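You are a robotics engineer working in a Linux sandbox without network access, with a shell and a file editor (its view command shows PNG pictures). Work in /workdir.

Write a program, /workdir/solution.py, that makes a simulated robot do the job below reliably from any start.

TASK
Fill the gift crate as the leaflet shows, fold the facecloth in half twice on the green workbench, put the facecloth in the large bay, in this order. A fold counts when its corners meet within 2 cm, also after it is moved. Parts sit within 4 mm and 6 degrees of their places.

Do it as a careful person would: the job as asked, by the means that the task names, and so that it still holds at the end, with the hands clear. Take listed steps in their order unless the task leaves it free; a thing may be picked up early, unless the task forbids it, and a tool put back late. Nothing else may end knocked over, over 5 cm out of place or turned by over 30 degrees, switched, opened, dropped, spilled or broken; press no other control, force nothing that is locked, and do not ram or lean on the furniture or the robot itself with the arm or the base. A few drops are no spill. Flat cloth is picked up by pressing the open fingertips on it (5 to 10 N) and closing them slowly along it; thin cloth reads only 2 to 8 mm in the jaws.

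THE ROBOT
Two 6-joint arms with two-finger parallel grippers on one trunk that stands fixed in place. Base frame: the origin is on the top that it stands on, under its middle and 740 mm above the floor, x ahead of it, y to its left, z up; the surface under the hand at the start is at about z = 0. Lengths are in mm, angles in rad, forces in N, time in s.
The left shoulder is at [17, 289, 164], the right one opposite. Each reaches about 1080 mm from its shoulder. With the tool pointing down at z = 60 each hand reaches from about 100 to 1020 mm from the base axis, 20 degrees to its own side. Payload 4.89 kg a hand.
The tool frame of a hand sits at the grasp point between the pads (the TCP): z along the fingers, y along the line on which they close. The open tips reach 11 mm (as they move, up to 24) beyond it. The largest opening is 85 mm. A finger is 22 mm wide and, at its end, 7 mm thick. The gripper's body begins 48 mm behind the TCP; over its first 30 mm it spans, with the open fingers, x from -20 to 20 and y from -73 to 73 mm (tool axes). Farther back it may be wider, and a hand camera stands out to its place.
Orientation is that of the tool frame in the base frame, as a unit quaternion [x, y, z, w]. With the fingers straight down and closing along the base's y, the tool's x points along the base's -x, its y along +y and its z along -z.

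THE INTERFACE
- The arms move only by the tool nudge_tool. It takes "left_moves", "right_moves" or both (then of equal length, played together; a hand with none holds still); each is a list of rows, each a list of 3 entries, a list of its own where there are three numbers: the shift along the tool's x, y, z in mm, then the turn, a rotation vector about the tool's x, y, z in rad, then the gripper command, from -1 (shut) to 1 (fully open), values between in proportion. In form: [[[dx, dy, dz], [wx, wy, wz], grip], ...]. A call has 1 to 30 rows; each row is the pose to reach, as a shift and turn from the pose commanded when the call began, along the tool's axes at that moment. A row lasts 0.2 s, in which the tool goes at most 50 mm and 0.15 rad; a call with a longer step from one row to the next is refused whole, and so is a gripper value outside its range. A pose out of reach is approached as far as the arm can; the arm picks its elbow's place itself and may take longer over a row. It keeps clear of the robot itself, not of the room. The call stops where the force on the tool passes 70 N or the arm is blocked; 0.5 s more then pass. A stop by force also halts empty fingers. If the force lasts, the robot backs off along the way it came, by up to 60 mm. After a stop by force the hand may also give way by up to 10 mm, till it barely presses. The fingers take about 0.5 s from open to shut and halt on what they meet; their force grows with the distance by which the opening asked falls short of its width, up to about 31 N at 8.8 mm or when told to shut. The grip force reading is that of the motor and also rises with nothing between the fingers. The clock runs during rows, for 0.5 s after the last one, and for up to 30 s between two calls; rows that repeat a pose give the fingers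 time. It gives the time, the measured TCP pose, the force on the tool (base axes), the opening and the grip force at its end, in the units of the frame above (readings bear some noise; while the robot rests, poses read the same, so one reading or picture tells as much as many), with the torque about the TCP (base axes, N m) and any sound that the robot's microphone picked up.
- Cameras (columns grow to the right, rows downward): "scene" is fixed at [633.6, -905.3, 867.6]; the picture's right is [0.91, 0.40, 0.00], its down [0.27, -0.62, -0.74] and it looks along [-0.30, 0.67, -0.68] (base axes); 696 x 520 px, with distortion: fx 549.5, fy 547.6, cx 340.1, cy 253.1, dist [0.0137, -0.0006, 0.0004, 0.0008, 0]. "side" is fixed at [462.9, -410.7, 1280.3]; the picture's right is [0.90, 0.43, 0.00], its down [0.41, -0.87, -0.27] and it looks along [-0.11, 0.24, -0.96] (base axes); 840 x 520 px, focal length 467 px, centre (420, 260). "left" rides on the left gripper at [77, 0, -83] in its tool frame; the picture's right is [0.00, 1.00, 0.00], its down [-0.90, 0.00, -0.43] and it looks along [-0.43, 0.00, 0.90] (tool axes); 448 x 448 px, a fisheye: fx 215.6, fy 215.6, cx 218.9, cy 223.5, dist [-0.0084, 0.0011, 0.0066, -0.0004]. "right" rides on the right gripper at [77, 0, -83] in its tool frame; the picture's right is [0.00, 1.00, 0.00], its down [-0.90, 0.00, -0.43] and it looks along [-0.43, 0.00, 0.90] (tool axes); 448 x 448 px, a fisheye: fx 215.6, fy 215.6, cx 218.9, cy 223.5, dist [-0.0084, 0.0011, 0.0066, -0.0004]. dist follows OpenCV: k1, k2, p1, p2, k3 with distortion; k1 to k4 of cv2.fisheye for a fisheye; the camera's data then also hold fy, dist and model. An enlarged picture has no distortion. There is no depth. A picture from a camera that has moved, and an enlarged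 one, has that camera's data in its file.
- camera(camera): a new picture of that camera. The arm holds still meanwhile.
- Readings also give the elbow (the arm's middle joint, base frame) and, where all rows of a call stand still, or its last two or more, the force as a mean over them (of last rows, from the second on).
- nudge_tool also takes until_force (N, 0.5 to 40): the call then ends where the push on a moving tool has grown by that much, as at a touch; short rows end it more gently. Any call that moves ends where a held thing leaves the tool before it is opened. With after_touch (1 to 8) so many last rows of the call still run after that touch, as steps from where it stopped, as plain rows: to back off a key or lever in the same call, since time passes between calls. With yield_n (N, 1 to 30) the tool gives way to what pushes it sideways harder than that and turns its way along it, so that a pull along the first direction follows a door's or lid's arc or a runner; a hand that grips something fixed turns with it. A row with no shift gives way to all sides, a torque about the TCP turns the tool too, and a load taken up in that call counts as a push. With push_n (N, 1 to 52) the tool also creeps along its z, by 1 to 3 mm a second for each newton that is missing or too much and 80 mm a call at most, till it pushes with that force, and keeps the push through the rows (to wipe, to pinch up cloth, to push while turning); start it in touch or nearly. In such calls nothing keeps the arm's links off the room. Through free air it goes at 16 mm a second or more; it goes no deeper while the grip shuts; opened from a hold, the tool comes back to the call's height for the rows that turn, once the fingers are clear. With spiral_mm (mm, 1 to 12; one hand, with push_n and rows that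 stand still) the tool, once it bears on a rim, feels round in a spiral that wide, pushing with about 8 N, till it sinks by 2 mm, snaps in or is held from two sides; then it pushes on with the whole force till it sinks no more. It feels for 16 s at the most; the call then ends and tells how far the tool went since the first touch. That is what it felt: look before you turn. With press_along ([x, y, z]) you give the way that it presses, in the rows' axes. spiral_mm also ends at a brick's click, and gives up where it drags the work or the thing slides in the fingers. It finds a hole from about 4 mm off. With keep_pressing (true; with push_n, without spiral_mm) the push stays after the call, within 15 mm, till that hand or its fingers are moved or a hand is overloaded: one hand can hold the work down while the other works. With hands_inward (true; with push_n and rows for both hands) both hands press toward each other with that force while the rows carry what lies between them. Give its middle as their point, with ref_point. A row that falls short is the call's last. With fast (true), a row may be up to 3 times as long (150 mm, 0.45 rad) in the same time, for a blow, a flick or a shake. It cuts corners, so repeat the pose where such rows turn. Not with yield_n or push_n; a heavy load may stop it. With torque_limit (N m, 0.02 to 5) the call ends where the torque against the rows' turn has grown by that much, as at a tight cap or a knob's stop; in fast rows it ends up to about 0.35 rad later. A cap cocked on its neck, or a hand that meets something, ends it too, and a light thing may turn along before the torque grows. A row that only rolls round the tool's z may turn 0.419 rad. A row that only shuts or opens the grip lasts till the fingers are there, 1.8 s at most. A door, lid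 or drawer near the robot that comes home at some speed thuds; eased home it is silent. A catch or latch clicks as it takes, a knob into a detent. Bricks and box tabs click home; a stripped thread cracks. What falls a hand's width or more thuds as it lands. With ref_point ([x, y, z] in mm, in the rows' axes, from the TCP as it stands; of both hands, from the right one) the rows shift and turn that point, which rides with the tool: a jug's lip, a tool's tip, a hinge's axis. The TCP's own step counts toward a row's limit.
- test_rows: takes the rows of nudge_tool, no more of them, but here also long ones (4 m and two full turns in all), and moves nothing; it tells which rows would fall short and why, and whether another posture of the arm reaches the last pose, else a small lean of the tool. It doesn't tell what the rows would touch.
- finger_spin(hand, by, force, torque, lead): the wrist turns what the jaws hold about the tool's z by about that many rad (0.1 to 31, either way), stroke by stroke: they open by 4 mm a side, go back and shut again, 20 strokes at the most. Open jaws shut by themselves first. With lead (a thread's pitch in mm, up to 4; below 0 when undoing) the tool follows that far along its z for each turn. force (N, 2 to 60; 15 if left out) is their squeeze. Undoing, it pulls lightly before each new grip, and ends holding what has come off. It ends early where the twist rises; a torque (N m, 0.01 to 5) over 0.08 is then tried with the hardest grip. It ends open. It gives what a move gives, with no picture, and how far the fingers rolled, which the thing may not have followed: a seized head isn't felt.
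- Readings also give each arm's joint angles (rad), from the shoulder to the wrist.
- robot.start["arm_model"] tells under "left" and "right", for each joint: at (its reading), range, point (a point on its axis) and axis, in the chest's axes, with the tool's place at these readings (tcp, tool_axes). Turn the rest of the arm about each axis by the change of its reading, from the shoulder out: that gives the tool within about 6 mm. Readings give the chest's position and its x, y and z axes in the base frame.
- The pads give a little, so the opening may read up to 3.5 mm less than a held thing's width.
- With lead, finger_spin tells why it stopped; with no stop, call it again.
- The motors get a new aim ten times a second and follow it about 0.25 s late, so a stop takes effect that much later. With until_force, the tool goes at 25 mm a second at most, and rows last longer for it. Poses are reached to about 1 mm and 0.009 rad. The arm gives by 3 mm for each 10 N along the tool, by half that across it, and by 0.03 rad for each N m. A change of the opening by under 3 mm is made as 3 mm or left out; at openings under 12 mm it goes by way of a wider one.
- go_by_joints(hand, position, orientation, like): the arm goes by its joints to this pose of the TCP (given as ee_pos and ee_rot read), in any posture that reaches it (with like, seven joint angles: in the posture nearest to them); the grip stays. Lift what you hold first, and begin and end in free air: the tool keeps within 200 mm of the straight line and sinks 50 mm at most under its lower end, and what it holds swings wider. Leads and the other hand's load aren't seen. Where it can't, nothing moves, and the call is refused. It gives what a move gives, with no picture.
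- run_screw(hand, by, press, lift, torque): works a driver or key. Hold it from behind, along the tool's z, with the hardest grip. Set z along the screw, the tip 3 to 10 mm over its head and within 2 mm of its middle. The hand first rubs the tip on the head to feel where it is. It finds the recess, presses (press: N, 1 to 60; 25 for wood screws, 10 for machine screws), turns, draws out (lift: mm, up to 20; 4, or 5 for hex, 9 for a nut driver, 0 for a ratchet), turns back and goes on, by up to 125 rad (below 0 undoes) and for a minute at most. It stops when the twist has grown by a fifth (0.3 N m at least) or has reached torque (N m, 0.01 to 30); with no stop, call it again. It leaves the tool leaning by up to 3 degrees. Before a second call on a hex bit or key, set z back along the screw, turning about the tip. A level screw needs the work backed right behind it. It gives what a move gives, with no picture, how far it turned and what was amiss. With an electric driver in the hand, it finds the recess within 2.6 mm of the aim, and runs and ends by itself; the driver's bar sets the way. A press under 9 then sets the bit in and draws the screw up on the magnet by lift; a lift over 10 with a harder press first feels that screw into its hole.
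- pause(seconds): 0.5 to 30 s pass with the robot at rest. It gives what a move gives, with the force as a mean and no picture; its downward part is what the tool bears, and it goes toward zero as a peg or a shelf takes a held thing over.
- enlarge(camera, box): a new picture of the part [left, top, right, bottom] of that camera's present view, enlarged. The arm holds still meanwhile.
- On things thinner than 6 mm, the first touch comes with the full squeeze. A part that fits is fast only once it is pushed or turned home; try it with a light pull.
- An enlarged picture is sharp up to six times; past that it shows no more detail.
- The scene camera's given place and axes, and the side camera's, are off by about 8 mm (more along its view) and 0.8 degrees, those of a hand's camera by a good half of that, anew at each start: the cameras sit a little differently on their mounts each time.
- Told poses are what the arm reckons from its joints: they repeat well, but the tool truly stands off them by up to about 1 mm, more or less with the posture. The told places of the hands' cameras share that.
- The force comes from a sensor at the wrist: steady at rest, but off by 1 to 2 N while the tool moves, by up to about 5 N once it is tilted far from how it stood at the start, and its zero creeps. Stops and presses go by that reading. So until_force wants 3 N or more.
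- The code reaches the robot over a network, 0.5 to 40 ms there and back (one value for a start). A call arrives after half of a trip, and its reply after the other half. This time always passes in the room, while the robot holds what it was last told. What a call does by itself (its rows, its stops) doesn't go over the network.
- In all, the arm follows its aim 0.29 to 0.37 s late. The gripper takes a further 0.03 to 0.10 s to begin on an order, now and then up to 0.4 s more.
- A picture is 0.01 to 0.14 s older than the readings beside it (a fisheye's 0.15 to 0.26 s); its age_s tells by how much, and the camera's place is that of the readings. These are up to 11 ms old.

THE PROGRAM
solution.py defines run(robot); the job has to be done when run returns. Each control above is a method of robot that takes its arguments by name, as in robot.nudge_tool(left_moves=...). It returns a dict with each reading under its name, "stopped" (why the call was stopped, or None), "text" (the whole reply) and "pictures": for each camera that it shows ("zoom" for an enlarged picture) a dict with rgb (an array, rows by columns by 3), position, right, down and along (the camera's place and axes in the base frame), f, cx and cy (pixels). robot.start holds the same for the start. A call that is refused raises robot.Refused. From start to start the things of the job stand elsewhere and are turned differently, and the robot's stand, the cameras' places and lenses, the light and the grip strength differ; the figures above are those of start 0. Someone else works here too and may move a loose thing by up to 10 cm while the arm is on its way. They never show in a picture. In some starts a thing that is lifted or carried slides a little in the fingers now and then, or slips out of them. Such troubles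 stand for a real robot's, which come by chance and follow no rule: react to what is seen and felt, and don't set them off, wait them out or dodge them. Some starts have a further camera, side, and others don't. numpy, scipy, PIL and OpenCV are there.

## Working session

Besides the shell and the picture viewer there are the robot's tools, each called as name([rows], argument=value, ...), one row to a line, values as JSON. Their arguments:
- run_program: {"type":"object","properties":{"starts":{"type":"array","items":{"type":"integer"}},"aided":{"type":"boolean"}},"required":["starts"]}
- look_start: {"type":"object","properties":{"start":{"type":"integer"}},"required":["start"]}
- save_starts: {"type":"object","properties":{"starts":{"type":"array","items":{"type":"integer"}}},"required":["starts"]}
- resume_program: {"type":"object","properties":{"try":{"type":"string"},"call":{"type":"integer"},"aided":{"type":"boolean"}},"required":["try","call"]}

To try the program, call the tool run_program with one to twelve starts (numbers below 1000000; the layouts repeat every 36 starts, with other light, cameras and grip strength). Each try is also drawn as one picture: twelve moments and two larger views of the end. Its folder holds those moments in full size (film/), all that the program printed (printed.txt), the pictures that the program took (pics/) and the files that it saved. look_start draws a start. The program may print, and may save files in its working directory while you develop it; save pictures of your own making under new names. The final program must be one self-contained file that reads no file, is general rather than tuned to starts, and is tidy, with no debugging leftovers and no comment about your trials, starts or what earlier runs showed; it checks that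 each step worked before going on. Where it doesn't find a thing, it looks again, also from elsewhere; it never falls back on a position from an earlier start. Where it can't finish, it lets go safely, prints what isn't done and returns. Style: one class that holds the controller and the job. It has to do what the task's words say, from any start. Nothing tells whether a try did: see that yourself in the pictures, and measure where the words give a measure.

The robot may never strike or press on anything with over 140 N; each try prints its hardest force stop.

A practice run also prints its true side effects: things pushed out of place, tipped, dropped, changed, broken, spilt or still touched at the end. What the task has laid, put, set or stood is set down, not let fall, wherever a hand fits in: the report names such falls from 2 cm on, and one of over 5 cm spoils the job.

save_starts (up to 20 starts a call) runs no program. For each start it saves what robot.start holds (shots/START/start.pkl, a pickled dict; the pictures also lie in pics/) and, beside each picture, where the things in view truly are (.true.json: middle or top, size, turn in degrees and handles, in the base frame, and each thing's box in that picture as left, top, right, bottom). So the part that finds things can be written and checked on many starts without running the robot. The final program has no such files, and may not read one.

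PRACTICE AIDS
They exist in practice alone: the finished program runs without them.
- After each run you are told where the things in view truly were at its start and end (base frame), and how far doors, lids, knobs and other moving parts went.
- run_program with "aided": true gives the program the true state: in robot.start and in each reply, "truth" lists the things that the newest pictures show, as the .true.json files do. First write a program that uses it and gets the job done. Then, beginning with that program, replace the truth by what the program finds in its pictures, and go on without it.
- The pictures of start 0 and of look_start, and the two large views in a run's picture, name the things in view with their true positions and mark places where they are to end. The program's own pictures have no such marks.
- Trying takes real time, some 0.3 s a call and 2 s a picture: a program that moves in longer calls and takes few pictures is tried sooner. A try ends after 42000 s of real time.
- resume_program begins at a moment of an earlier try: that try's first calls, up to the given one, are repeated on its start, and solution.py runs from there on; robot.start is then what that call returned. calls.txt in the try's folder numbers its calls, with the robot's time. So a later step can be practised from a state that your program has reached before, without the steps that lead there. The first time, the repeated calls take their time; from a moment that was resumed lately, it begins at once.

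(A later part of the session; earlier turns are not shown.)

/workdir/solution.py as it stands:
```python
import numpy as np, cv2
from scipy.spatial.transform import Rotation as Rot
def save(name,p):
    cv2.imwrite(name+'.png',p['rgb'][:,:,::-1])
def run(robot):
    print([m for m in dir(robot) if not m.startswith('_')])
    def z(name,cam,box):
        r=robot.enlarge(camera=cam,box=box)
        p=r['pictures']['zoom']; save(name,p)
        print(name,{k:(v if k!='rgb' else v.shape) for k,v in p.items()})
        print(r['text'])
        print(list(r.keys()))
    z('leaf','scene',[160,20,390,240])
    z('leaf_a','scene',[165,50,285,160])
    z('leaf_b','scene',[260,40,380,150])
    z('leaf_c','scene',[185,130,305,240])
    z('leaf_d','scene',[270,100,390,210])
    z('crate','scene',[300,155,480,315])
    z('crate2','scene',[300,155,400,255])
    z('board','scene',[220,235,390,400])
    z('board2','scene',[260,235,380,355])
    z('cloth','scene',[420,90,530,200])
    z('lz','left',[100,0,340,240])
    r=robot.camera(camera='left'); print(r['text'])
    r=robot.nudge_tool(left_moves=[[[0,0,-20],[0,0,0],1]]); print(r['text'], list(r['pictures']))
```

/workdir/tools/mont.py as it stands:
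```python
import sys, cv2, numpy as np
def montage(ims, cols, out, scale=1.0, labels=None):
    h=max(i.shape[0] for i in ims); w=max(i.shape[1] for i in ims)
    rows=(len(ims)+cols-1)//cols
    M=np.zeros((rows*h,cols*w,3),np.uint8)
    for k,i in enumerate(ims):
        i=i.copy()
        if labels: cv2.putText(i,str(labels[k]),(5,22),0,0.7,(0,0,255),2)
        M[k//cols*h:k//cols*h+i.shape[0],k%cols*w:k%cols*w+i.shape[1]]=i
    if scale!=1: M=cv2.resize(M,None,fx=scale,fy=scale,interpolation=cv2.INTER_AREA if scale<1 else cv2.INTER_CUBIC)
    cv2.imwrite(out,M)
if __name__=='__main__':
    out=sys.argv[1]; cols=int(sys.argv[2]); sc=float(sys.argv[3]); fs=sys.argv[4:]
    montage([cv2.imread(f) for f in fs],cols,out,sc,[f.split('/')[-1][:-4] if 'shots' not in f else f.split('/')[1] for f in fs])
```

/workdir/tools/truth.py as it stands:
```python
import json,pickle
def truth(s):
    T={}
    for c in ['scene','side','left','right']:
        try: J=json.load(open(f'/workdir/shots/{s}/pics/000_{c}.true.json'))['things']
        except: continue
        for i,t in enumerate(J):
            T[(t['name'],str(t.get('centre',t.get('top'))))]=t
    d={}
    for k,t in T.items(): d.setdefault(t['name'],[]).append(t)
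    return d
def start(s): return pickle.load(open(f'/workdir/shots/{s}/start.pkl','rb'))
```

View /workdir/runs/003_start6/film.png

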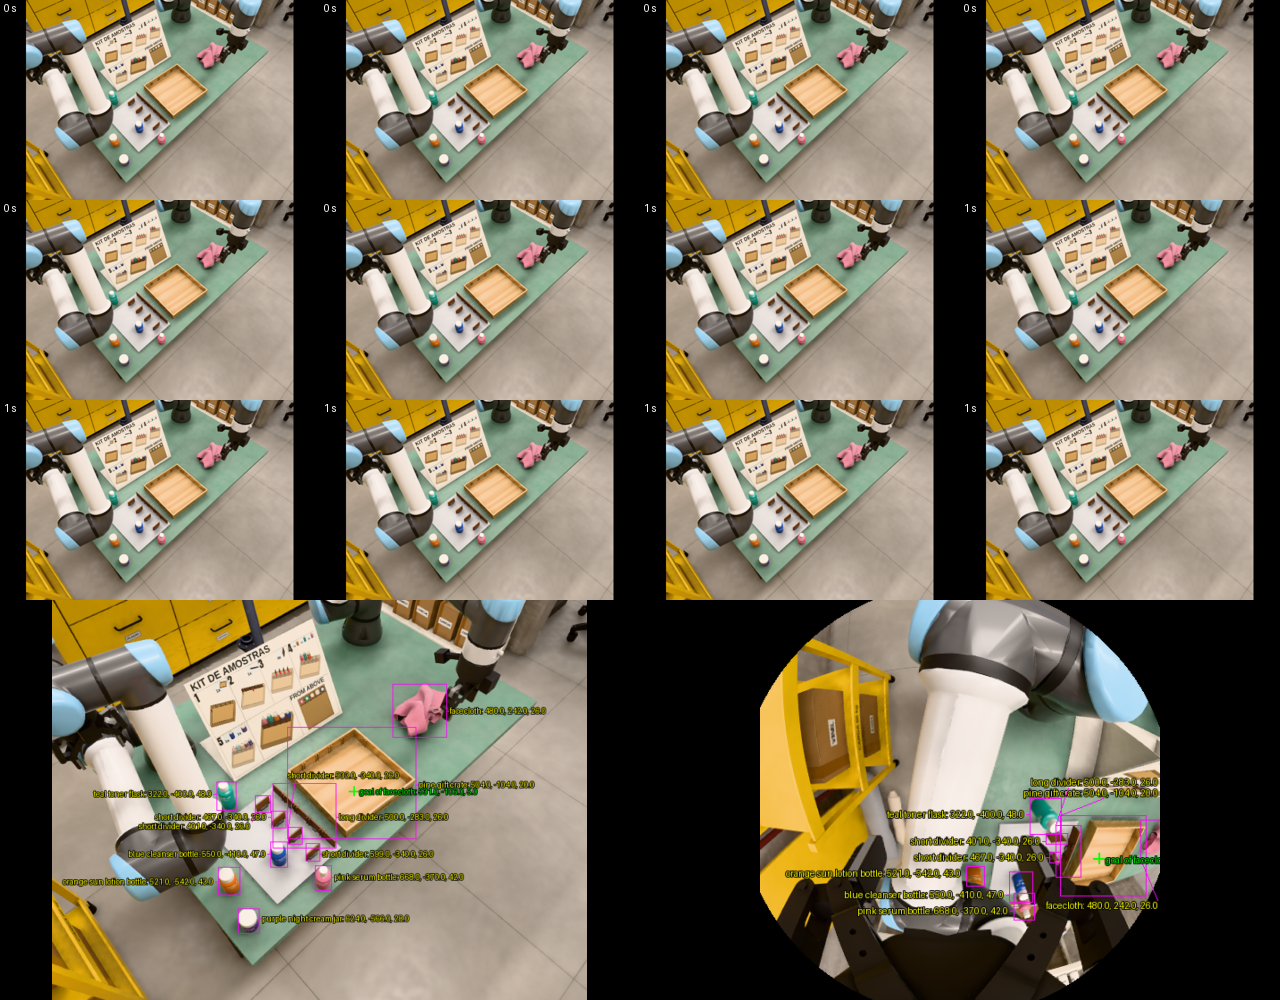

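```bash
cd /workdir/tools; python3 - <<'E'
from truth import *
for s in range(40):
    st=start(s)
    print(s,st['left_ee_pos'],st['left_joint angles'],'|',st['right_ee_pos'],st['right_joint angles'],st['right_elbow'], st['left_ee_rot'] if abs(st['left_ee_rot'][1])<.999 else '',st['right_ee_rot'] if abs(st['right_ee_rot'][1])<.999 else '')
for s in range(40):
    st=start(s)
    print(s,st['pictures']['scene']['position'],st['pictures']['scene']['f'],st['pictures']['scene']['rgb'].shape,st['pictures']['side']['position'],st['pictures']['side']['f'],st['pictures']['left']['f'],st['pictures']['right']['f'])
E
cd ..; R=runs/003_start6; python3 tools/mont.py view/a.png 3 1 $R/leaf.png $R/leaf_a.png $R/leaf_b.png $R/leaf_c.png $R/leaf_d.png $R/crate.png  $R/crate2.png $R/board.png $R/board2.png
```

```text
0 [589.5, 105.9, 251.2] [0.316, 0.279, 0.0, 1.496, 1.775, 1.571, 0.316] | [369.1, -298.5, 307.0] [-0.04, -0.459, 0.0, 2.019, 1.56, 1.571, -0.04] [-127.9, -404.9, 545.0]  
1 [547.6, 119.0, 317.7] [0.318, 0.155, 0.0, 1.477, 1.632, 1.573, 0.318] | [484.0, -283.5, 254.3] [0.005, -0.134, 0.0, 1.934, 1.799, 1.571, 0.005] [3.0, -413.0, 585.0]  
2 [547.4, 122.2, 302.9] [0.312, 0.155, 0.0, 1.515, 1.67, 1.571, 0.312] | [403.0, -251.2, 254.1] [0.099, -0.304, 0.0, 2.063, 1.759, 1.571, 0.099] [-67.1, -426.0, 570.0]  
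3 [603.2, 145.1, 307.2] [0.246, 0.244, 0.0, 1.396, 1.641, 1.571, 0.246] | [533.2, -319.8, 258.3] [-0.072, -0.042, 0.0, 1.838, 1.798, 1.571, -0.072] [42.9, -412.1, 589.0]  
4 [519.1, 212.8, 338.4] [0.155, -0.016, 0.0, 1.609, 1.595, 1.571, 0.154] | [683.5, -365.2, 254.1] [-0.126, 0.302, 0.0, 1.459, 1.761, 1.574, -0.127] [186.0, -429.1, 569.9]  
5 [570.3, 234.9, 269.3] [0.099, 0.096, 0.0, 1.67, 1.768, 1.573, 0.096] | [571.3, -253.1, 295.8] [0.065, 0.077, 0.0, 1.623, 1.698, 1.571, 0.065] [91.8, -410.9, 588.1]  
6 [643.9, 98.8, 249.3] [0.3, 0.401, 0.0, 1.333, 1.735, 1.571, 0.3] | [207.6, -592.9, 291.2] [2.909, -1.562, 0.0, 1.932, 0.368, 1.571, 2.911] [472.1, -524.9, 168.0]  
7 [571.5, 245.3, 296.9] [0.079, 0.08, 0.0, 1.614, 1.696, 1.571, 0.079] | [573.8, -267.9, 302.1] [0.035, 0.07, 0.0, 1.613, 1.682, 1.571, 0.035] [89.0, -412.2, 588.0]  
8 [549.9, 112.0, 327.2] [0.328, 0.168, 0.0, 1.438, 1.606, 1.571, 0.328] | [477.8, -353.7, 316.8] [-0.164, -0.215, 0.0, 1.838, 1.623, 1.573, -0.164] [-27.9, -397.9, 579.1]  
9 [549.7, 112.2, 277.5] [0.326, 0.18, 0.0, 1.552, 1.731, 1.571, 0.328] | [543.7, -318.1, 292.6] [-0.066, -0.03, 0.0, 1.738, 1.71, 1.571, -0.066] [48.0, -412.1, 588.8]  
10 [519.2, 212.3, 338.0] [0.155, -0.016, 0.0, 1.609, 1.593, 1.571, 0.154] | [488.6, -275.1, 317.9] [0.026, -0.138, 0.0, 1.773, 1.634, 1.571, 0.026] [1.1, -413.9, 584.8]  
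11 [545.6, 130.6, 329.1] [0.298, 0.136, 0.0, 1.471, 1.606, 1.571, 0.298] | [463.3, -316.1, 320.5] [-0.075, -0.23, 0.0, 1.84, 1.609, 1.571, -0.075] [-37.0, -406.1, 578.1]  
12 [553.0, 94.1, 334.1] [0.354, 0.199, 0.0, 1.382, 1.58, 1.569, 0.356] | [479.7, -290.8, 297.2] [-0.01, -0.168, 0.0, 1.85, 1.682, 1.571, -0.01] [-10.9, -412.2, 583.1]  
13 [618.1, 130.6, 282.6] [0.264, 0.298, 0.0, 1.388, 1.686, 1.571, 0.262] | [531.7, -341.4, 320.2] [-0.119, -0.077, 0.0, 1.712, 1.637, 1.571, -0.119] [29.0, -409.0, 587.9]  
14 [541.3, 146.9, 320.5] [0.271, 0.108, 0.0, 1.525, 1.632, 1.571, 0.272] | [491.7, -269.2, 255.7] [0.038, -0.105, 0.0, 1.904, 1.799, 1.571, 0.038] [15.2, -415.0, 586.9]  
15 [674.1, 259.9, 262.9] [0.042, 0.319, 0.0, 1.414, 1.731, 1.569, 0.042] | [509.6, -234.6, 303.2] [0.112, -0.052, 0.0, 1.733, 1.682, 1.571, 0.113] [36.9, -416.1, 588.0]  
16 [584.9, 158.6, 247.0] [0.23, 0.211, 0.0, 1.593, 1.806, 1.571, 0.23] | [542.4, -277.3, 265.9] [0.017, 0.002, 0.0, 1.777, 1.78, 1.571, 0.019] [61.2, -413.1, 589.0]  
17 [474.7, 5.7, 272.0] [0.553, 0.199, 0.0, 1.543, 1.742, 1.571, 0.553] | [513.7, -386.9, 332.4] [-0.225, -0.134, 0.0, 1.733, 1.6, 1.573, -0.225] [5.7, -399.7, 585.2]  
18 [528.8, 186.9, 263.6] [0.202, 0.054, 0.0, 1.73, 1.784, 1.571, 0.202] | [480.3, -290.4, 346.1] [-0.01, -0.173, 0.0, 1.728, 1.555, 1.571, -0.01] [-13.0, -412.3, 582.9]  
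19 [547.4, 123.3, 292.8] [0.309, 0.155, 0.0, 1.541, 1.696, 1.571, 0.309] | [636.2, -411.0, 346.5] [-0.216, 0.162, 0.0, 1.395, 1.559, 1.576, -0.216] [129.0, -428.1, 583.0]  
20 [610.4, 157.4, 264.9] [0.223, 0.258, 0.0, 1.485, 1.744, 1.571, 0.223] | [504.0, -344.2, 306.6] [-0.133, -0.143, 0.0, 1.806, 1.663, 1.571, -0.134] [0.9, -404.9, 584.9]  
21 [556.4, 72.2, 311.7] [0.387, 0.236, 0.0, 1.395, 1.632, 1.571, 0.389] | [541.1, -431.6, 269.0] [-0.307, -0.052, 0.0, 1.822, 1.77, 1.571, -0.307] [41.0, -407.1, 588.0]  
22 [542.7, 143.6, 265.2] [0.278, 0.131, 0.0, 1.641, 1.772, 1.571, 0.278] | [446.1, -339.4, 326.9] [-0.141, -0.288, 0.0, 1.864, 1.576, 1.569, -0.141] [-57.9, -396.0, 572.1]  
23 [640.1, 248.4, 292.4] [0.065, 0.237, 0.0, 1.443, 1.681, 1.571, 0.065] | [520.7, -209.1, 315.4] [0.162, -0.005, 0.0, 1.658, 1.653, 1.571, 0.162] [55.9, -414.1, 588.9]  
24 [572.4, 220.0, 290.9] [0.126, 0.106, 0.0, 1.602, 1.709, 1.571, 0.126] | [473.5, -301.1, 297.3] [-0.037, -0.192, 0.0, 1.869, 1.677, 1.571, -0.037] [-21.0, -410.0, 581.1]  
25 [551.4, 105.8, 266.3] [0.337, 0.194, 0.0, 1.564, 1.759, 1.571, 0.337] | [488.5, -276.2, 288.3] [0.023, -0.134, 0.0, 1.845, 1.712, 1.571, 0.023] [3.0, -413.8, 584.9]  
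26 [548.5, 118.4, 251.7] [0.318, 0.18, 0.0, 1.618, 1.799, 1.571, 0.318] | [489.6, -342.8, 256.1] [-0.134, -0.159, 0.0, 1.95, 1.791, 1.571, -0.134] [-6.0, -404.0, 584.0]  
27 [577.7, 217.2, 293.7] [0.129, 0.119, 0.0, 1.581, 1.7, 1.569, 0.127] | [625.4, -355.6, 333.7] [-0.122, 0.143, 0.0, 1.45, 1.597, 1.574, -0.122] [120.9, -420.8, 585.0]  
28 [527.4, 190.8, 315.6] [0.195, 0.03, 0.0, 1.621, 1.649, 1.571, 0.197] | [489.0, -275.0, 251.5] [0.024, -0.115, 0.0, 1.925, 1.812, 1.569, 0.023] [11.0, -414.0, 585.9]  
29 [560.8, 30.1, 306.6] [0.449, 0.307, 0.0, 1.316, 1.625, 1.569, 0.449] | [416.3, -377.2, 295.3] [-0.264, -0.384, 0.0, 2.007, 1.627, 1.571, -0.262] [-92.0, -371.9, 557.9]  
30 [637.5, 81.7, 290.9] [0.328, 0.398, 0.0, 1.23, 1.627, 1.569, 0.328] | [293.0, -255.2, 246.4] [0.127, -0.597, 0.0, 2.238, 1.639, 1.571, 0.127] [-178.0, -443.0, 516.0]  
31 [533.6, 173.4, 342.7] [0.227, 0.058, 0.0, 1.522, 1.58, 1.571, 0.225] | [617.7, -346.8, 308.6] [-0.11, 0.133, 0.0, 1.527, 1.66, 1.571, -0.108] [116.0, -419.0, 585.1]  
32 [610.9, 185.5, 321.9] [0.176, 0.218, 0.0, 1.393, 1.609, 1.571, 0.176] | [596.1, -341.0, 251.3] [-0.105, 0.105, 0.0, 1.705, 1.808, 1.567, -0.105] [105.1, -418.1, 587.1]  
33 [555.6, 74.2, 296.1] [0.386, 0.236, 0.0, 1.435, 1.67, 1.571, 0.386] | [600.2, -479.1, 242.8] [-0.358, 0.113, 0.0, 1.719, 1.833, 1.571, -0.358] [106.9, -429.9, 586.1]  
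34 [544.0, 139.6, 345.3] [0.283, 0.119, 0.0, 1.449, 1.571, 1.573, 0.284] | [515.3, -221.8, 326.9] [0.138, -0.031, 0.0, 1.653, 1.623, 1.569, 0.138] [45.0, -414.9, 589.0]  
35 [542.0, 145.6, 326.9] [0.274, 0.108, 0.0, 1.506, 1.616, 1.573, 0.276] | [600.4, -331.4, 331.8] [-0.084, 0.093, 0.0, 1.513, 1.606, 1.571, -0.084] [99.1, -415.8, 586.8]  
36 [557.4, 65.5, 328.1] [0.398, 0.246, 0.0, 1.34, 1.587, 1.571, 0.398] | [383.8, -279.4, 244.3] [0.021, -0.382, 0.0, 2.138, 1.754, 1.571, 0.021] [-99.1, -416.0, 558.0]  
37 [541.8, 146.4, 270.8] [0.272, 0.124, 0.0, 1.635, 1.758, 1.571, 0.272] | [499.1, -256.3, 350.4] [0.068, -0.101, 0.0, 1.656, 1.557, 1.571, 0.068] [17.0, -415.9, 587.2]  
38 [531.4, 178.2, 339.6] [0.218, 0.049, 0.0, 1.538, 1.587, 1.571, 0.218] | [412.1, -235.9, 337.7] [0.138, -0.281, 0.0, 1.833, 1.552, 1.571, 0.14] [-56.9, -429.1, 572.0]  
39 [630.9, 88.1, 247.8] [0.323, 0.387, 0.0, 1.356, 1.742, 1.571, 0.321] | [458.3, -322.9, 292.3] [-0.094, -0.243, 0.0, 1.922, 1.679, 1.571, -0.094] [-40.9, -403.0, 577.1]  
0 [ 633.6 -905.3  867.6] 549.5 (520, 696, 3) [ 462.9 -410.7 1280.3] 467.1 215.6 215.6
1 [1050.5  657.6 1012.1] 485.1 (520, 696, 3) [1001.1 -933.7  449.4] 635.6 215.6 215.6
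2 [1311.3  919.8  988.7] 706.1 (520, 696, 3) [ 872.2 -992.6  526.1] 629.4 215.6 215.6
3 [1025.4 -836.8  791.7] 525.7 (520, 696, 3) [  76.3  192.3 1305.8] 700.7 215.6 215.6
4 [1197.2  731.3  840.6] 515.8 (520, 696, 3) [ 508.7  284.3 1356.4] 485.8 215.6 215.6
5 [1168.6  957.6 1194. ] 642.0 (520, 696, 3) [ 847.2  102.4 1284.9] 714.3 215.6 215.6
6 [ 935.6 -647.6 1012.4] 542.5 (520, 696, 3) [ 495.1  -25.1 1362.3] 480.0 215.6 215.6
7 [1055.4  896.4 1313.5] 617.6 (520, 696, 3) [1461.5 1025.5  790.5] 714.3 215.6 215.6
8 [ 1247.4 -1172.3  1453.8] 712.0 (520, 696, 3) [ 968.1 -221.4 1591.9] 714.3 215.6 215.6
9 [-277.4  777.8 1404.1] 672.0 (520, 696, 3) [ 947.3 -918.7  482.1] 633.9 215.6 215.6
10 [  856.4 -1079.   1125.4] 712.0 (520, 696, 3) [ 762.1  302.2 1314.9] 448.7 215.6 215.6
11 [1152.1 -699.2  753.1] 520.3 (520, 696, 3) [ 305.   165.4 1351.5] 460.9 215.6 215.6
12 [1188.1 -847.6 1138.9] 671.0 (520, 696, 3) [ 825.7  -36.4 1271.8] 619.9 215.6 215.6
13 [ 684.9 -981.8 1265.2] 712.0 (520, 696, 3) [ 866.2  116.8 1277.2] 714.3 215.6 215.6
14 [ 976.5 -749.4  838.8] 526.1 (520, 696, 3) [ 346.4  288.2 1342.8] 537.2 215.6 215.6
15 [ 1216.2 -1001.2  1575.4] 712.0 (520, 696, 3) [ 959.8  339.2 1593.5] 714.3 215.6 215.6
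16 [ 1292.8 -1156.   1389.8] 712.0 (520, 696, 3) [ 860.5  158.1 1277.3] 692.5 215.6 215.6
17 [1389.8 -956.9  974. ] 662.1 (520, 696, 3) [ 451.6  264.9 1322.1] 437.8 215.6 215.6
18 [1186.8 -604.6  776.7] 524.1 (520, 696, 3) [ 854.6  208.4 1281.3] 675.8 215.6 215.6
19 [945.4 918.5 845.1] 473.7 (520, 696, 3) [ 1196.8 -1133.5   731.3] 714.3 215.6 215.6
20 [1005.  -957.9 1172.2] 694.1 (520, 696, 3) [ 946.2 1028.9  477.1] 592.0 215.6 215.6
21 [1509.4 -829.6 1483.4] 712.0 (520, 696, 3) [ 122.4  -61.3 1344.6] 714.3 215.6 215.6
22 [1107.8  739.2  834.7] 473.6 (520, 696, 3) [ 340.2  310.2 1335.7] 545.5 215.6 215.6
23 [ 866.3 -598.4 1439.2] 696.7 (520, 696, 3) [ 929.1  388.7 1586.1] 714.3 215.6 215.6
24 [1368.9 -882.   953.7] 671.6 (520, 696, 3) [ 309.1  195.2 1370.6] 701.2 215.6 215.6
25 [ 938.4 -655.4  963.9] 520.9 (520, 696, 3) [ 478.7  281.5 1337.5] 486.8 215.6 215.6
26 [ 927.4 -972.4 1275.1] 712.0 (520, 696, 3) [ 209.6  387.7 1282.6] 586.5 215.6 215.6
27 [1213.8  883.6 1217.5] 639.8 (520, 696, 3) [1483.8 1644.4  602.1] 714.3 215.6 215.6
28 [1229.4  659.   819.2] 529.8 (520, 696, 3) [ 360.3  -71.7 1359.8] 714.3 215.6 215.6
29 [1218.4 -672.4  761.6] 520.6 (520, 696, 3) [ 730.7 -117.1 1319.2] 563.7 215.6 215.6
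30 [ 1170.  -1149.6  1535. ] 712.0 (520, 696, 3) [ 504.5  -30.8 1361.1] 477.7 215.6 215.6
31 [1226.4 1081.7 1024.9] 671.9 (520, 696, 3) [ 598.7  289.2 1339.7] 461.9 215.6 215.6
32 [1235.8  805.  1256.7] 664.8 (520, 696, 3) [1392.6  737.4  336.2] 645.6 215.6 215.6
33 [1040.  -493.5 1068.8] 520.6 (520, 696, 3) [ 145.3   23.3 1341.5] 650.5 215.6 215.6
34 [1380.  -842.4  952.6] 664.1 (520, 696, 3) [ 862.5  -45.4 1278. ] 620.6 215.6 215.6
35 [1316.3 -688.7 1160. ] 666.6 (520, 696, 3) [ 840.9   25.5 1286.4] 710.0 215.6 215.6
36 [1124.4  545.3 1410.6] 664.2 (520, 696, 3) [ 580.4 -229.2 1318.8] 482.0 215.6 215.6
37 [1286.3  576.7  842.3] 545.3 (520, 696, 3) [ 589.7  323.6 1345.1] 452.0 215.6 215.6
38 [1093.9  696.5  822.4] 492.9 (520, 696, 3) [ 449.   180.  1359.1] 429.4 215.6 215.6
39 [1590.1 1167.9 1161.4] 712.0 (520, 696, 3) [1299.2  750.6  381.4] 682.6 215.6 215.6
```

View /workdir/view/a.png

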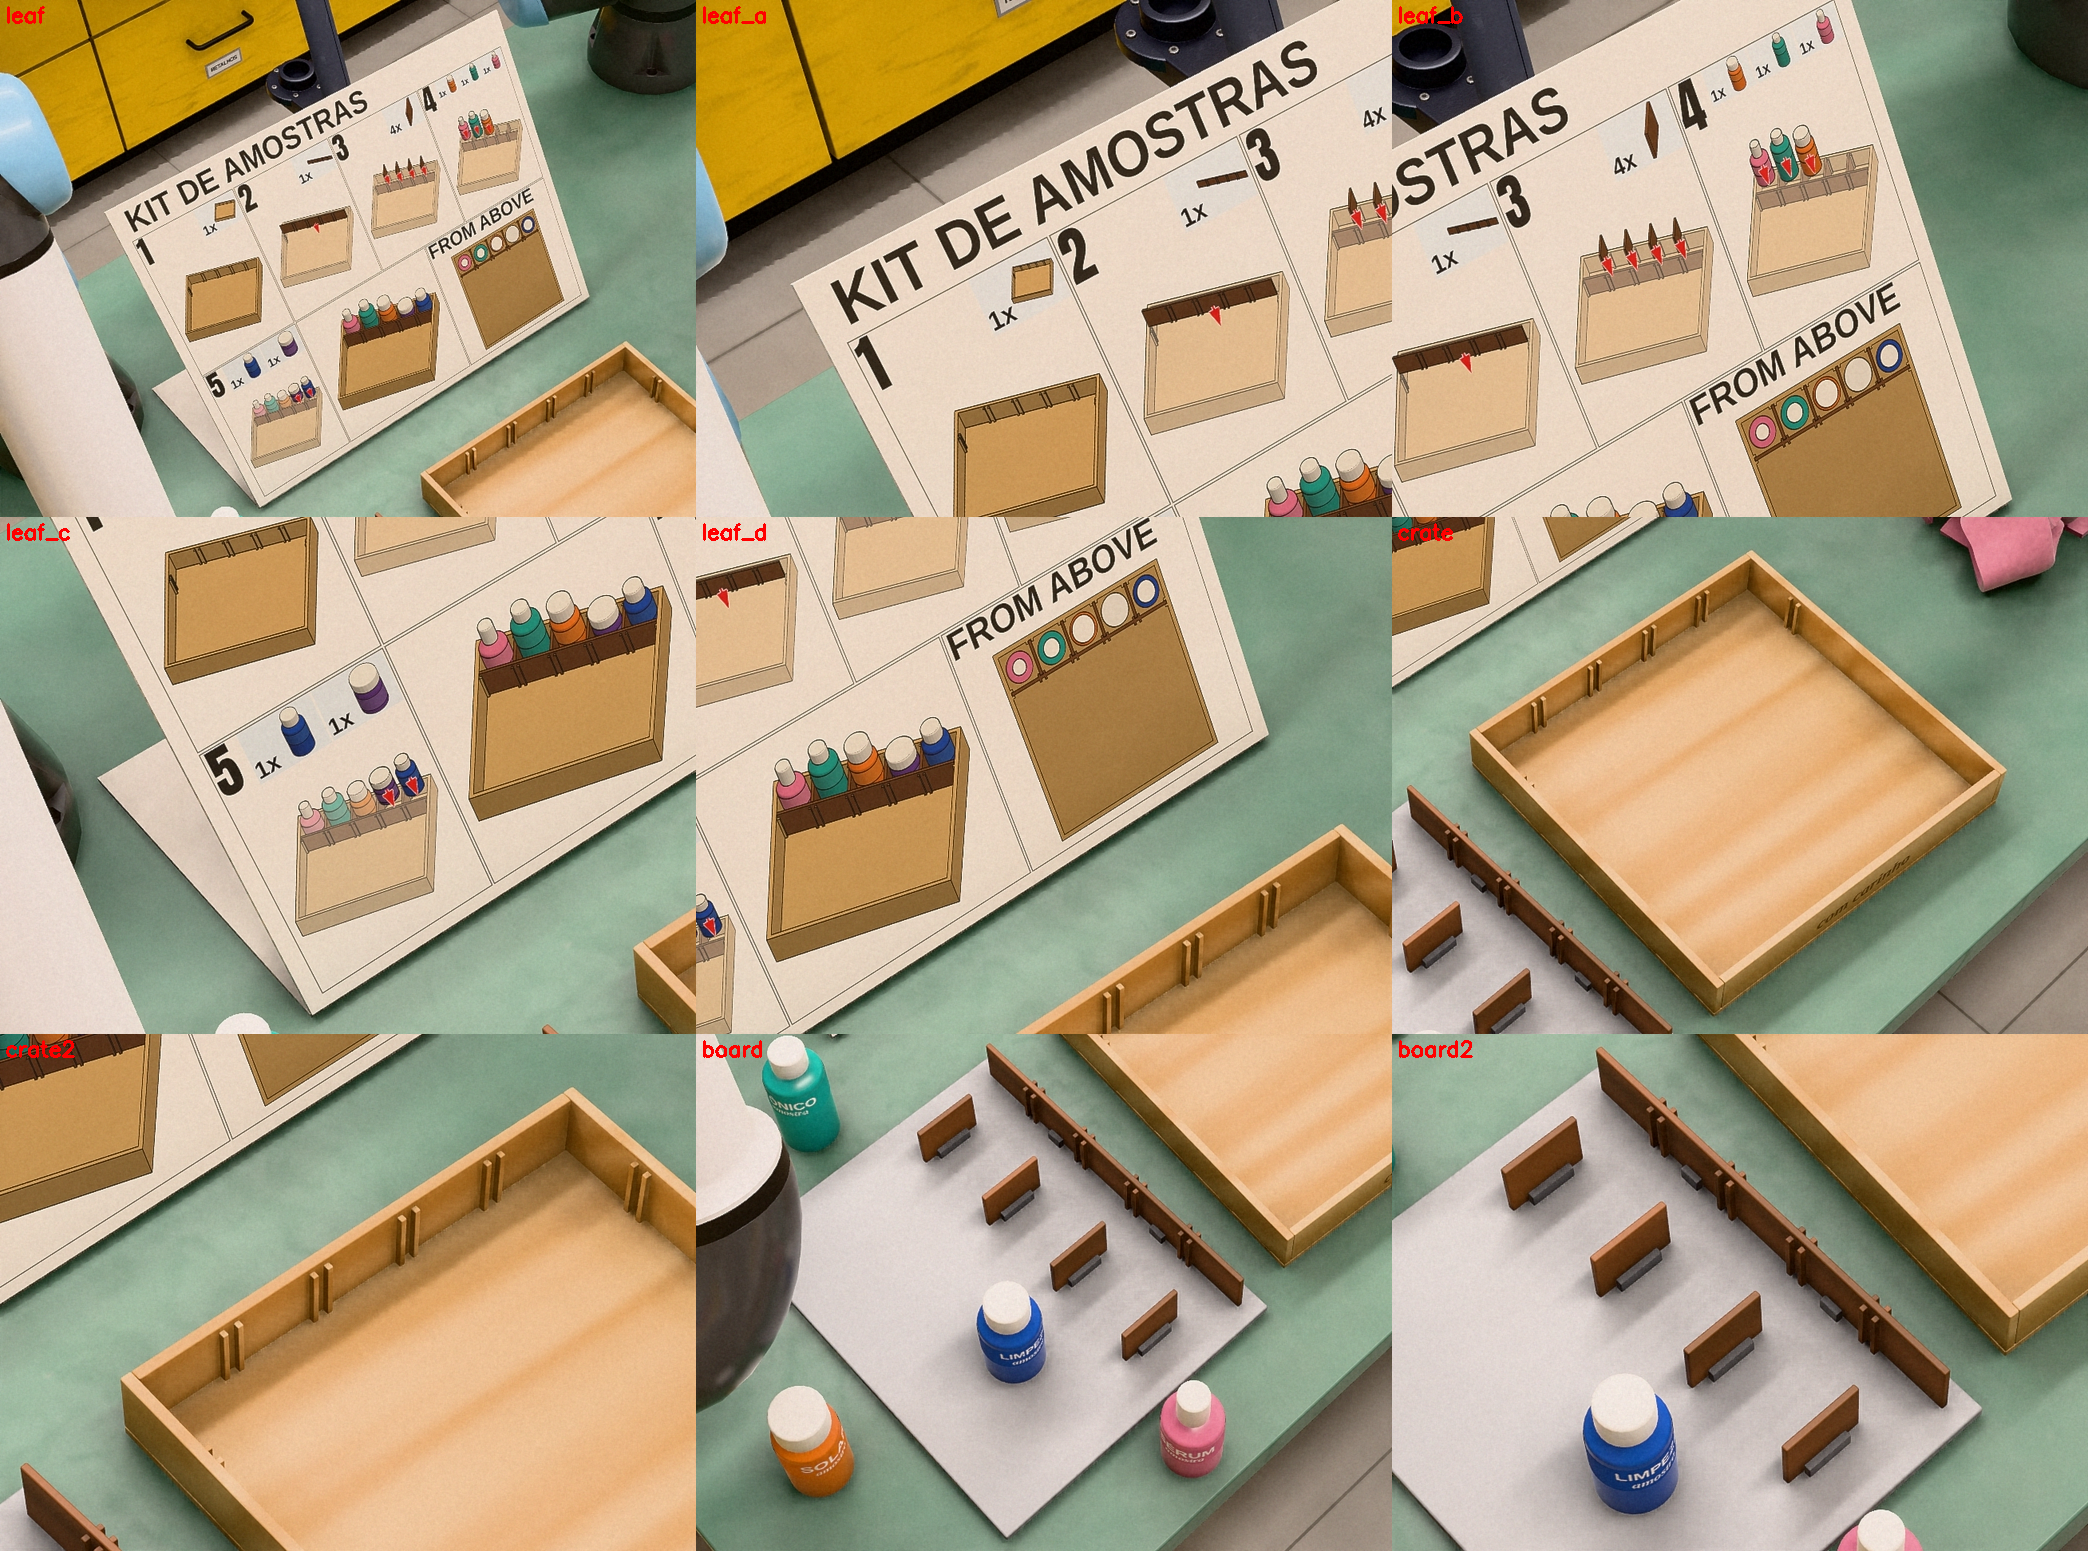

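```bash
cd /workdir; which gcc g++ cc clang; python3 -c "import numba" ; python3 -c "import mujoco"; python3 -c "import matplotlib"; python3 -c "import skimage"; python3 -c "import sklearn"; mkdir -p exp; cat > exp/lib0.py <<'E'
import numpy as np, cv2, time, pickle
from scipy.spatial.transform import Rotation as Rot, Slerp
DOWN=np.diag([-1.,1,-1])
def rz(a): return Rot.from_rotvec([0,0,a]).as_matrix()
def rv(v): return Rot.from_rotvec(v).as_matrix()
def down(yaw=0,pitch=0):
    return rz(yaw)@DOWN@rv([0,pitch,0])
class B:
    def __init__(s,robot):
        s.r=robot; s.st=dict(robot.start); s.cmd={}; s.g={'left':1,'right':1}; s.log=[]
        for h in s.g: s.cmd[h]=s.pose(h)
        s.truth=robot.start.get('truth')
    def pose(s,h): return np.array(s.st[h+'_ee_pos'],float),Rot.from_quat(s.st[h+'_ee_rot']).as_matrix()
    def upd(s,r):
        s.st.update(r)
        if r.get('truth'): s.truth=r['truth']
        return r
    def th(s,name): 
        T=s.truth['things'] if isinstance(s.truth,dict) else s.truth
        return [t for t in T if t['name']==name]
    def path(s,paths,**kw):
        n=max(len(p) for p in paths.values())
        for i in range(0,n,30):
            a={}
            for h,p in paths.items():
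                p0,R0=s.cmd[h]
                a[h+'_moves']=[[(R0.T@(q-p0)).tolist(),Rot.from_matrix(R0.T@R).as_rotvec().tolist(),float(g)] for q,R,g in p[i:i+30]]
            r=s.upd(s.r.nudge_tool(**a,**kw))
            for h,p in paths.items():
                q,R,g=p[i:i+30][-1]; s.cmd[h]=(np.array(q,float),R); s.g[h]=g
            if r['stopped'] or kw.get('push_n'):
                print('stopped',r['stopped'])
                for h in paths: s.cmd[h]=s.pose(h)
                if r['stopped']: break
        return r
    def line(s,h,p,R=None,g=None,step=45,n=None,frm=None,rstep=0.14):
        p0,R0=frm or s.cmd[h]
        p=np.array(p,float); R=R0 if R is None else R; g=s.g[h] if g is None else g
        w=Rot.from_matrix(R0.T@R).as_rotvec()
        n=n or max(1,int(np.ceil(max(np.linalg.norm(p-p0)/step,np.linalg.norm(w)/rstep))))
        return [(p0+(p-p0)*k/n,R0@rv(w*k/n),g) for k in range(1,n+1)]
    def move(s,h,p,R=None,g=None,step=45,**kw):
        return s.path({h:s.line(h,p,R,g,step)},**kw)
    def move2(s,a,b,step=45,**kw):
        n=max(len(s.line('left',*a,step=step)),len(s.line('right',*b,step=step)))
        return s.path({'left':s.line('left',*a,n=n),'right':s.line('right',*b,n=n)},**kw)
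    def grip(s,h,g,n=1,**kw):
        p,R=s.cmd[h]; g0=s.g[h]
        return s.path({h:[(p,R,g0+(g-g0)*k/n) for k in range(1,n+1)]},**kw)
    def pic(s,cam,name=None,box=None):
        r=s.upd(s.r.enlarge(camera=cam,box=[int(b) for b in box]) if box is not None else s.r.camera(camera=cam))
        p=r['pictures']['zoom' if box is not None else cam]
        if name: cv2.imwrite(name+'.png',p['rgb'][:,:,::-1])
        s.log.append(dict(name=name,cam=cam,box=box,pic=p,truth=r.get('truth'),pose={h:s.pose(h) for h in s.g},gap={h:s.st[h+'_finger_gap'] for h in s.g}))
        return p
    def proj(s,p,X):
        d=np.array(X,float)-p['position']; c=np.array([d@p['right'],d@p['down'],d@p['along']])
        if p.get('model')=='fisheye':
            r=np.hypot(c[0],c[1]); th=np.arctan2(r,c[2]); return np.array([p['cx'],p['cy']])+p['f']*th*c[:2]/r
        return np.array([p['cx'],p['cy']])+p['f']*c[:2]/c[2]
    def zoom(s,cam,X,half,name=None):
        if cam in s.g:
            q,R=s.pose(cam)
            p=dict(position=q+R@[77,0,-83],right=R@[0,1,0],down=R@[-.9026,0,-.4303],along=R@[-.4303,0,.9026],f=215.6,cx=218.9,cy=223.5,model='fisheye')
        else: p=s.r.start['pictures'][cam]
        u=s.proj(p,X)
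        return s.pic(cam,name,[u[0]-half,u[1]-half,u[0]+half,u[1]+half])
    def dump(s): pickle.dump(s.log,open('log.pkl','wb'))
    def show(s,h): print(s.st['time_s'],h,s.st[h+'_ee_pos'],s.st[h+'_force'],s.st[h+'_finger_gap'],s.st[h+'_grip_force'])
E
cat > exp/e1.py <<'E'
def run(robot):
    b=B(robot)
    c=np.array(b.th('pine gift crate')[0]['centre']); L=np.array(b.th('long divider')[0]['centre']); cl=np.array(b.th('facecloth')[0]['centre'])
    t=time.time()
    b.move2(([cl[0]+20,cl[1]+50,300],down(0,0)),([c[0]+40,c[1],250],down(0,0.0)))
    print('move',time.time()-t,b.st['time_s'])
    b.pic('left','cl0'); b.zoom('left',cl,100,'cl1')
    b.pic('right','cr0'); b.zoom('right',c,100,'cr1')
    b.move('right',[c[0]-40,c[1]-80,100],down(0,0))
    b.pic('right','cr2'); b.zoom('right',c+[-90,-100,10],45,'cr3')
    b.zoom('right',c+[-120,-75,10],18,'cr4')
    b.zoom('right',c+[-70,-120,10],18,'cr5')
    b.move('right',[L[0]+50,L[1]-20,130],down(0,0))
    b.pic('right','L0'); b.zoom('right',L+[-25,-10,15],45,'L1'); b.zoom('right',L+[-25,0,15],18,'L2')
    b.dump()
    b.move('right',[400,-300,300])
    # cloth
    t=b.th('facecloth')[0]; print(t)
    k=max(t['own_corners'],key=lambda q:q[1]); k=np.array(k)
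    d=cl-k; d[2]=0; d/=np.linalg.norm(d)
    g=k+d*25
    yaw=np.arctan2(d[1],d[0])+np.pi/2
    b.move('left',[g[0],g[1],60],down(yaw),-0.0)
    b.pic('left','g0')
    t0=time.time()
    r=b.move('left',[g[0],g[1],0],until_force=5); print(r['text'])
    r=b.grip('left',-1,10,push_n=7); print(r['text'])
    b.pic('left','g1')
    b.move('left',[g[0],g[1],100]); b.pic('left','g2'); b.show('left')
    b.move('left',[g[0],g[1]-100,480]); b.pic('left','g3'); b.show('left'); b.pic('scene','g4')
    print(b.th('facecloth'))
    print('cloth',time.time()-t0,b.st['time_s'])
    b.dump()
E
cat exp/lib0.py exp/e1.py > solution.py
```

```text
which: no gcc in (/usr/local/sbin:/usr/local/bin:/usr/sbin:/usr/bin:/sbin:/bin)
which: no g++ in (/usr/local/sbin:/usr/local/bin:/usr/sbin:/usr/bin:/sbin:/bin)
which: no cc in (/usr/local/sbin:/usr/local/bin:/usr/sbin:/usr/bin:/sbin:/bin)
which: no clang in (/usr/local/sbin:/usr/local/bin:/usr/sbin:/usr/bin:/sbin:/bin)
Traceback (most recent call last):
  File "<string>", line 1, in <module>
    import numba
ModuleNotFoundError: No module named 'numba'
Traceback (most recent call last):
  File "<string>", line 1, in <module>
    import matplotlib
ModuleNotFoundError: No module named 'matplotlib'
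Traceback (most recent call last):
  File "<string>", line 1, in <module>
    import skimage
ModuleNotFoundError: No module named 'skimage'
Traceback (most recent call last):
  File "<string>", line 1, in <module>
    import sklearn
ModuleNotFoundError: No module named 'sklearn'
```

run_program(starts=[2], aided=true)

```text
start 2: the program ran to its end; ended at 23 s after 25 calls; force stops 0; side effects: none; picture: runs/004_start2/film.png
truly, at the start (base frame, mm): pine gift crate middle [516.0, -31.0, 20.0], turned 78.0 degrees; long divider middle [500.0, -233.0, 26.0], turned 180.0 degrees; short divider middle [599.0, -290.0, 26.0], turned 90.0 degrees; short divider middle [533.0, -290.0, 26.0], turned 90.0 degrees; short divider middle [467.0, -290.0, 26.0], turned 90.0 degrees; short divider middle [401.0, -290.0, 26.0], turned 90.0 degrees; pink serum bottle middle [299.0, -336.0, 19.0], turned 94.0 degrees; teal toner flask middle [572.0, -514.0, 48.0], turned 75.0 degrees; orange sun lotion bottle middle [667.0, -449.0, 43.0], turned 83.0 degrees; purple night cream jar middle [572.0, -428.0, 36.0], turned -107.0 degrees; blue cleanser bottle middle [550.0, -360.0, 47.0], turned -180.0 degrees; facecloth middle [513.0, 338.0, 25.0], its own corners [[485.0, 275.0, 6.0], [567.0, 337.0, 3.0], [532.0, 495.0, 3.0], [461.0, 271.0, 3.0]], 29% lying open; green workbench top [300.0, 30.0, 0.0], turned 90.0 degrees; large bay top [542.0, -37.0, 5.0], turned 78.0 degrees; board of gift parts middle [500.0, -330.0, 8.0], turned 90.0 degrees; gift set leaflet middle [189.0, -76.0, 133.0], turned 82.0 degrees
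truly, at the end (base frame, mm): pine gift crate middle [516.0, -31.0, 20.0], turned 78.0 degrees; long divider middle [500.0, -233.0, 26.0], turned 180.0 degrees; short divider middle [599.0, -290.0, 26.0], turned 90.0 degrees; short divider middle [533.0, -290.0, 26.0], turned 90.0 degrees; short divider middle [467.0, -290.0, 26.0], turned 90.0 degrees; short divider middle [401.0, -290.0, 26.0], turned 90.0 degrees; pink serum bottle middle [299.0, -336.0, 19.0], turned 94.0 degrees; teal toner flask middle [572.0, -514.0, 48.0], turned 75.0 degrees; orange sun lotion bottle middle [667.0, -449.0, 43.0], turned 83.0 degrees; purple night cream jar middle [572.0, -428.0, 36.0], turned -107.0 degrees; blue cleanser bottle middle [550.0, -360.0, 47.0], turned -180.0 degrees; facecloth middle [512.0, 343.0, 24.0], its own corners [[485.0, 275.0, 7.0], [567.0, 336.0, 3.0], [528.0, 506.0, 3.0], [461.0, 271.0, 3.0]], 31% lying open; green workbench top [300.0, 30.0, 0.0], turned 90.0 degrees; large bay top [542.0, -37.0, 5.0], turned 78.0 degrees; board of gift parts middle [500.0, -330.0, 8.0], turned 90.0 degrees; gift set leaflet middle [196.0, -80.0, 133.0], turned 84.0 degrees
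, 3.0]], 'lies_open': 0.29}
stopped stopped in row 2 (left hand): the force on the tool changed by as much as was asked; the commanded pose now lies on the row's line, as far along as the tool got
time_s: 13.8
left_ee_pos: [530.0, 469.1, 26.0]
left_ee_rot: [0.061, 0.998, 0.001, -0.002]
left_force: [0.2, -0.1, 2.9]
left_torque: [-0.06, 0.14, -0.01]
left_finger_gap: 42.8
left_grip_force: 0.2
left_joint angles: [-0.391, 0.26, 0.0, 2.208, 2.466, 1.573, -0.513]
left_elbow: [164.0, 454.9, 574.8]
right_ee_pos: [399.5, -300.1, 299.7]
right_ee_rot: [0.0, 1.0, 0.0, 0.0]
right_force: [0.3, -0.1, 0.0]
right_torque: [0.02, 0.06, 0.0]
right_finger_gap: 85.2
right_grip_force: 0.1
right_joint angles: [-0.042, -0.379, 0.0, 1.993, 1.614, 1.571, -0.042]
right_elbow: [-97.0, -406.1, 559.0]
left joints allow a turn about the tool's z of: [2.443, -3.491]
chest position: [0.0, 0.0, 164.1]
chest axes: [[1.0, 0.0, 0.0], [0.0, 1.0, 0.0], [0.0, 0.0, 1.0]]
stopped in row 2 (left hand): the force on the tool changed by as much as was asked; the commanded pose now lies on the row's line, as far along as the tool got
stopped None
time_s: 18.7
left_ee_pos: [530.0, 469.4, 27.6]
left_ee_rot: [0.061, 0.998, -0.001, 0.002]
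left_force: [0.9, -1.2, 6.9]
left_mean force: [0.5, -0.99, 7.37]
left_torque: [-0.08, 0.14, 0.02]
left_finger_gap: 0.0
left_grip_force: 27.3
left_joint angles: [-0.394, 0.255, 0.0, 2.211, 2.47, 1.567, -0.517]
left_elbow: [161.9, 454.8, 575.1]
right_ee_pos: [399.5, -300.1, 299.7]
right_ee_rot: [0.0, 1.0, 0.0, 0.0]
right_force: [0.3, -0.1, -0.1]
right_mean force: [0.39, -0.03, 0.08]
right_torque: [0.02, 0.04, -0.01]
right_finger_gap: 85.2
right_grip_force: 0.1
right_joint angles: [-0.042, -0.379, 0.0, 1.993, 1.614, 1.571, -0.042]
right_elbow: [-97.0, -406.1, 559.0]
left joints allow a turn about the tool's z of: [2.443, -3.491]
chest position: [0.0, 0.0, 164.1]
chest axes: [[1.0, 0.0, 0.0001], [0.0, 1.0, 0.0001], [-0.0001, -0.0001, 1.0]]
stopped stopped in row 2 (left hand): the held thing left the tool; the commanded pose is now the measured one
19.7 left [528.4, 469.1, 97.6] [0.7, -0.3, 0.0] 0.0 27.1
23.2 left [529.6, 371.5, 480.1] [0.8, -0.4, -0.4] 0.0 27.6
[{'name': 'facecloth', 'centre': [512.0, 343.0, 24.0], 'corners': [[557.0, 269.0, 34.0], [528.0, 506.0, 3.0], [474.0, 482.0, 11.0], [455.0, 265.0, 14.0]], 'top_z': 69.0, 'own_corners': [[485.0, 275.0, 7.0], [567.0, 336.0, 3.0], [528.0, 506.0, 3.0], [461.0, 271.0, 3.0]], 'lies_open': 0.31}]
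cloth 36.18870544433594 23.2
```

```bash
cd /workdir; R=runs/004_start2; head -3 $R/printed.txt; cat $R/calls.txt | tr '\n' ';'; python3 tools/mont.py view/a.png 4 1 $R/{cl0,cl1,cr0,cr1,cr2,cr3,cr4,cr5,L0,L1,L2,g0,g1,g2,g3}.png
```

```text
move 2.3033432960510254 2.8
{'name': 'facecloth', 'centre': [513.0, 338.0, 25.0], 'corners': [[452.0, 264.0, 11.0], [560.0, 265.0, 26.0], [532.0, 495.0, 3.0], [471.0, 463.0, 19.0]], 'top_z': 69.0, 'own_corners': [[485.0, 275.0, 6.0], [567.0, 337.0, 3.0], [532.0, 495.0, 3.0], [461.0, 271.0, 3.0]], 'lies_open': 0.29}
stopped stopped in row 2 (left hand): the force on the tool changed by as much as was asked; the commanded pose now lies on the row's line, as far along as the tool got
1 2.8 s nudge_tool;2 2.9 s camera;3 2.9 s enlarge;4 3.0 s camera;5 3.0 s enlarge;6 5.6 s nudge_tool;7 5.7 s camera;8 5.7 s enlarge;9 5.8 s enlarge;10 5.8 s enlarge;11 7.3 s nudge_tool;12 7.4 s camera;13 7.4 s enlarge;14 7.5 s enlarge;15 9.4 s nudge_tool;16 11.3 s nudge_tool;17 11.3 s camera;18 13.8 s nudge_tool;19 18.7 s nudge_tool;20 18.7 s camera;21 19.7 s nudge_tool;22 19.8 s camera;23 23.2 s nudge_tool;24 23.2 s camera;25 23.3 s camera;
```

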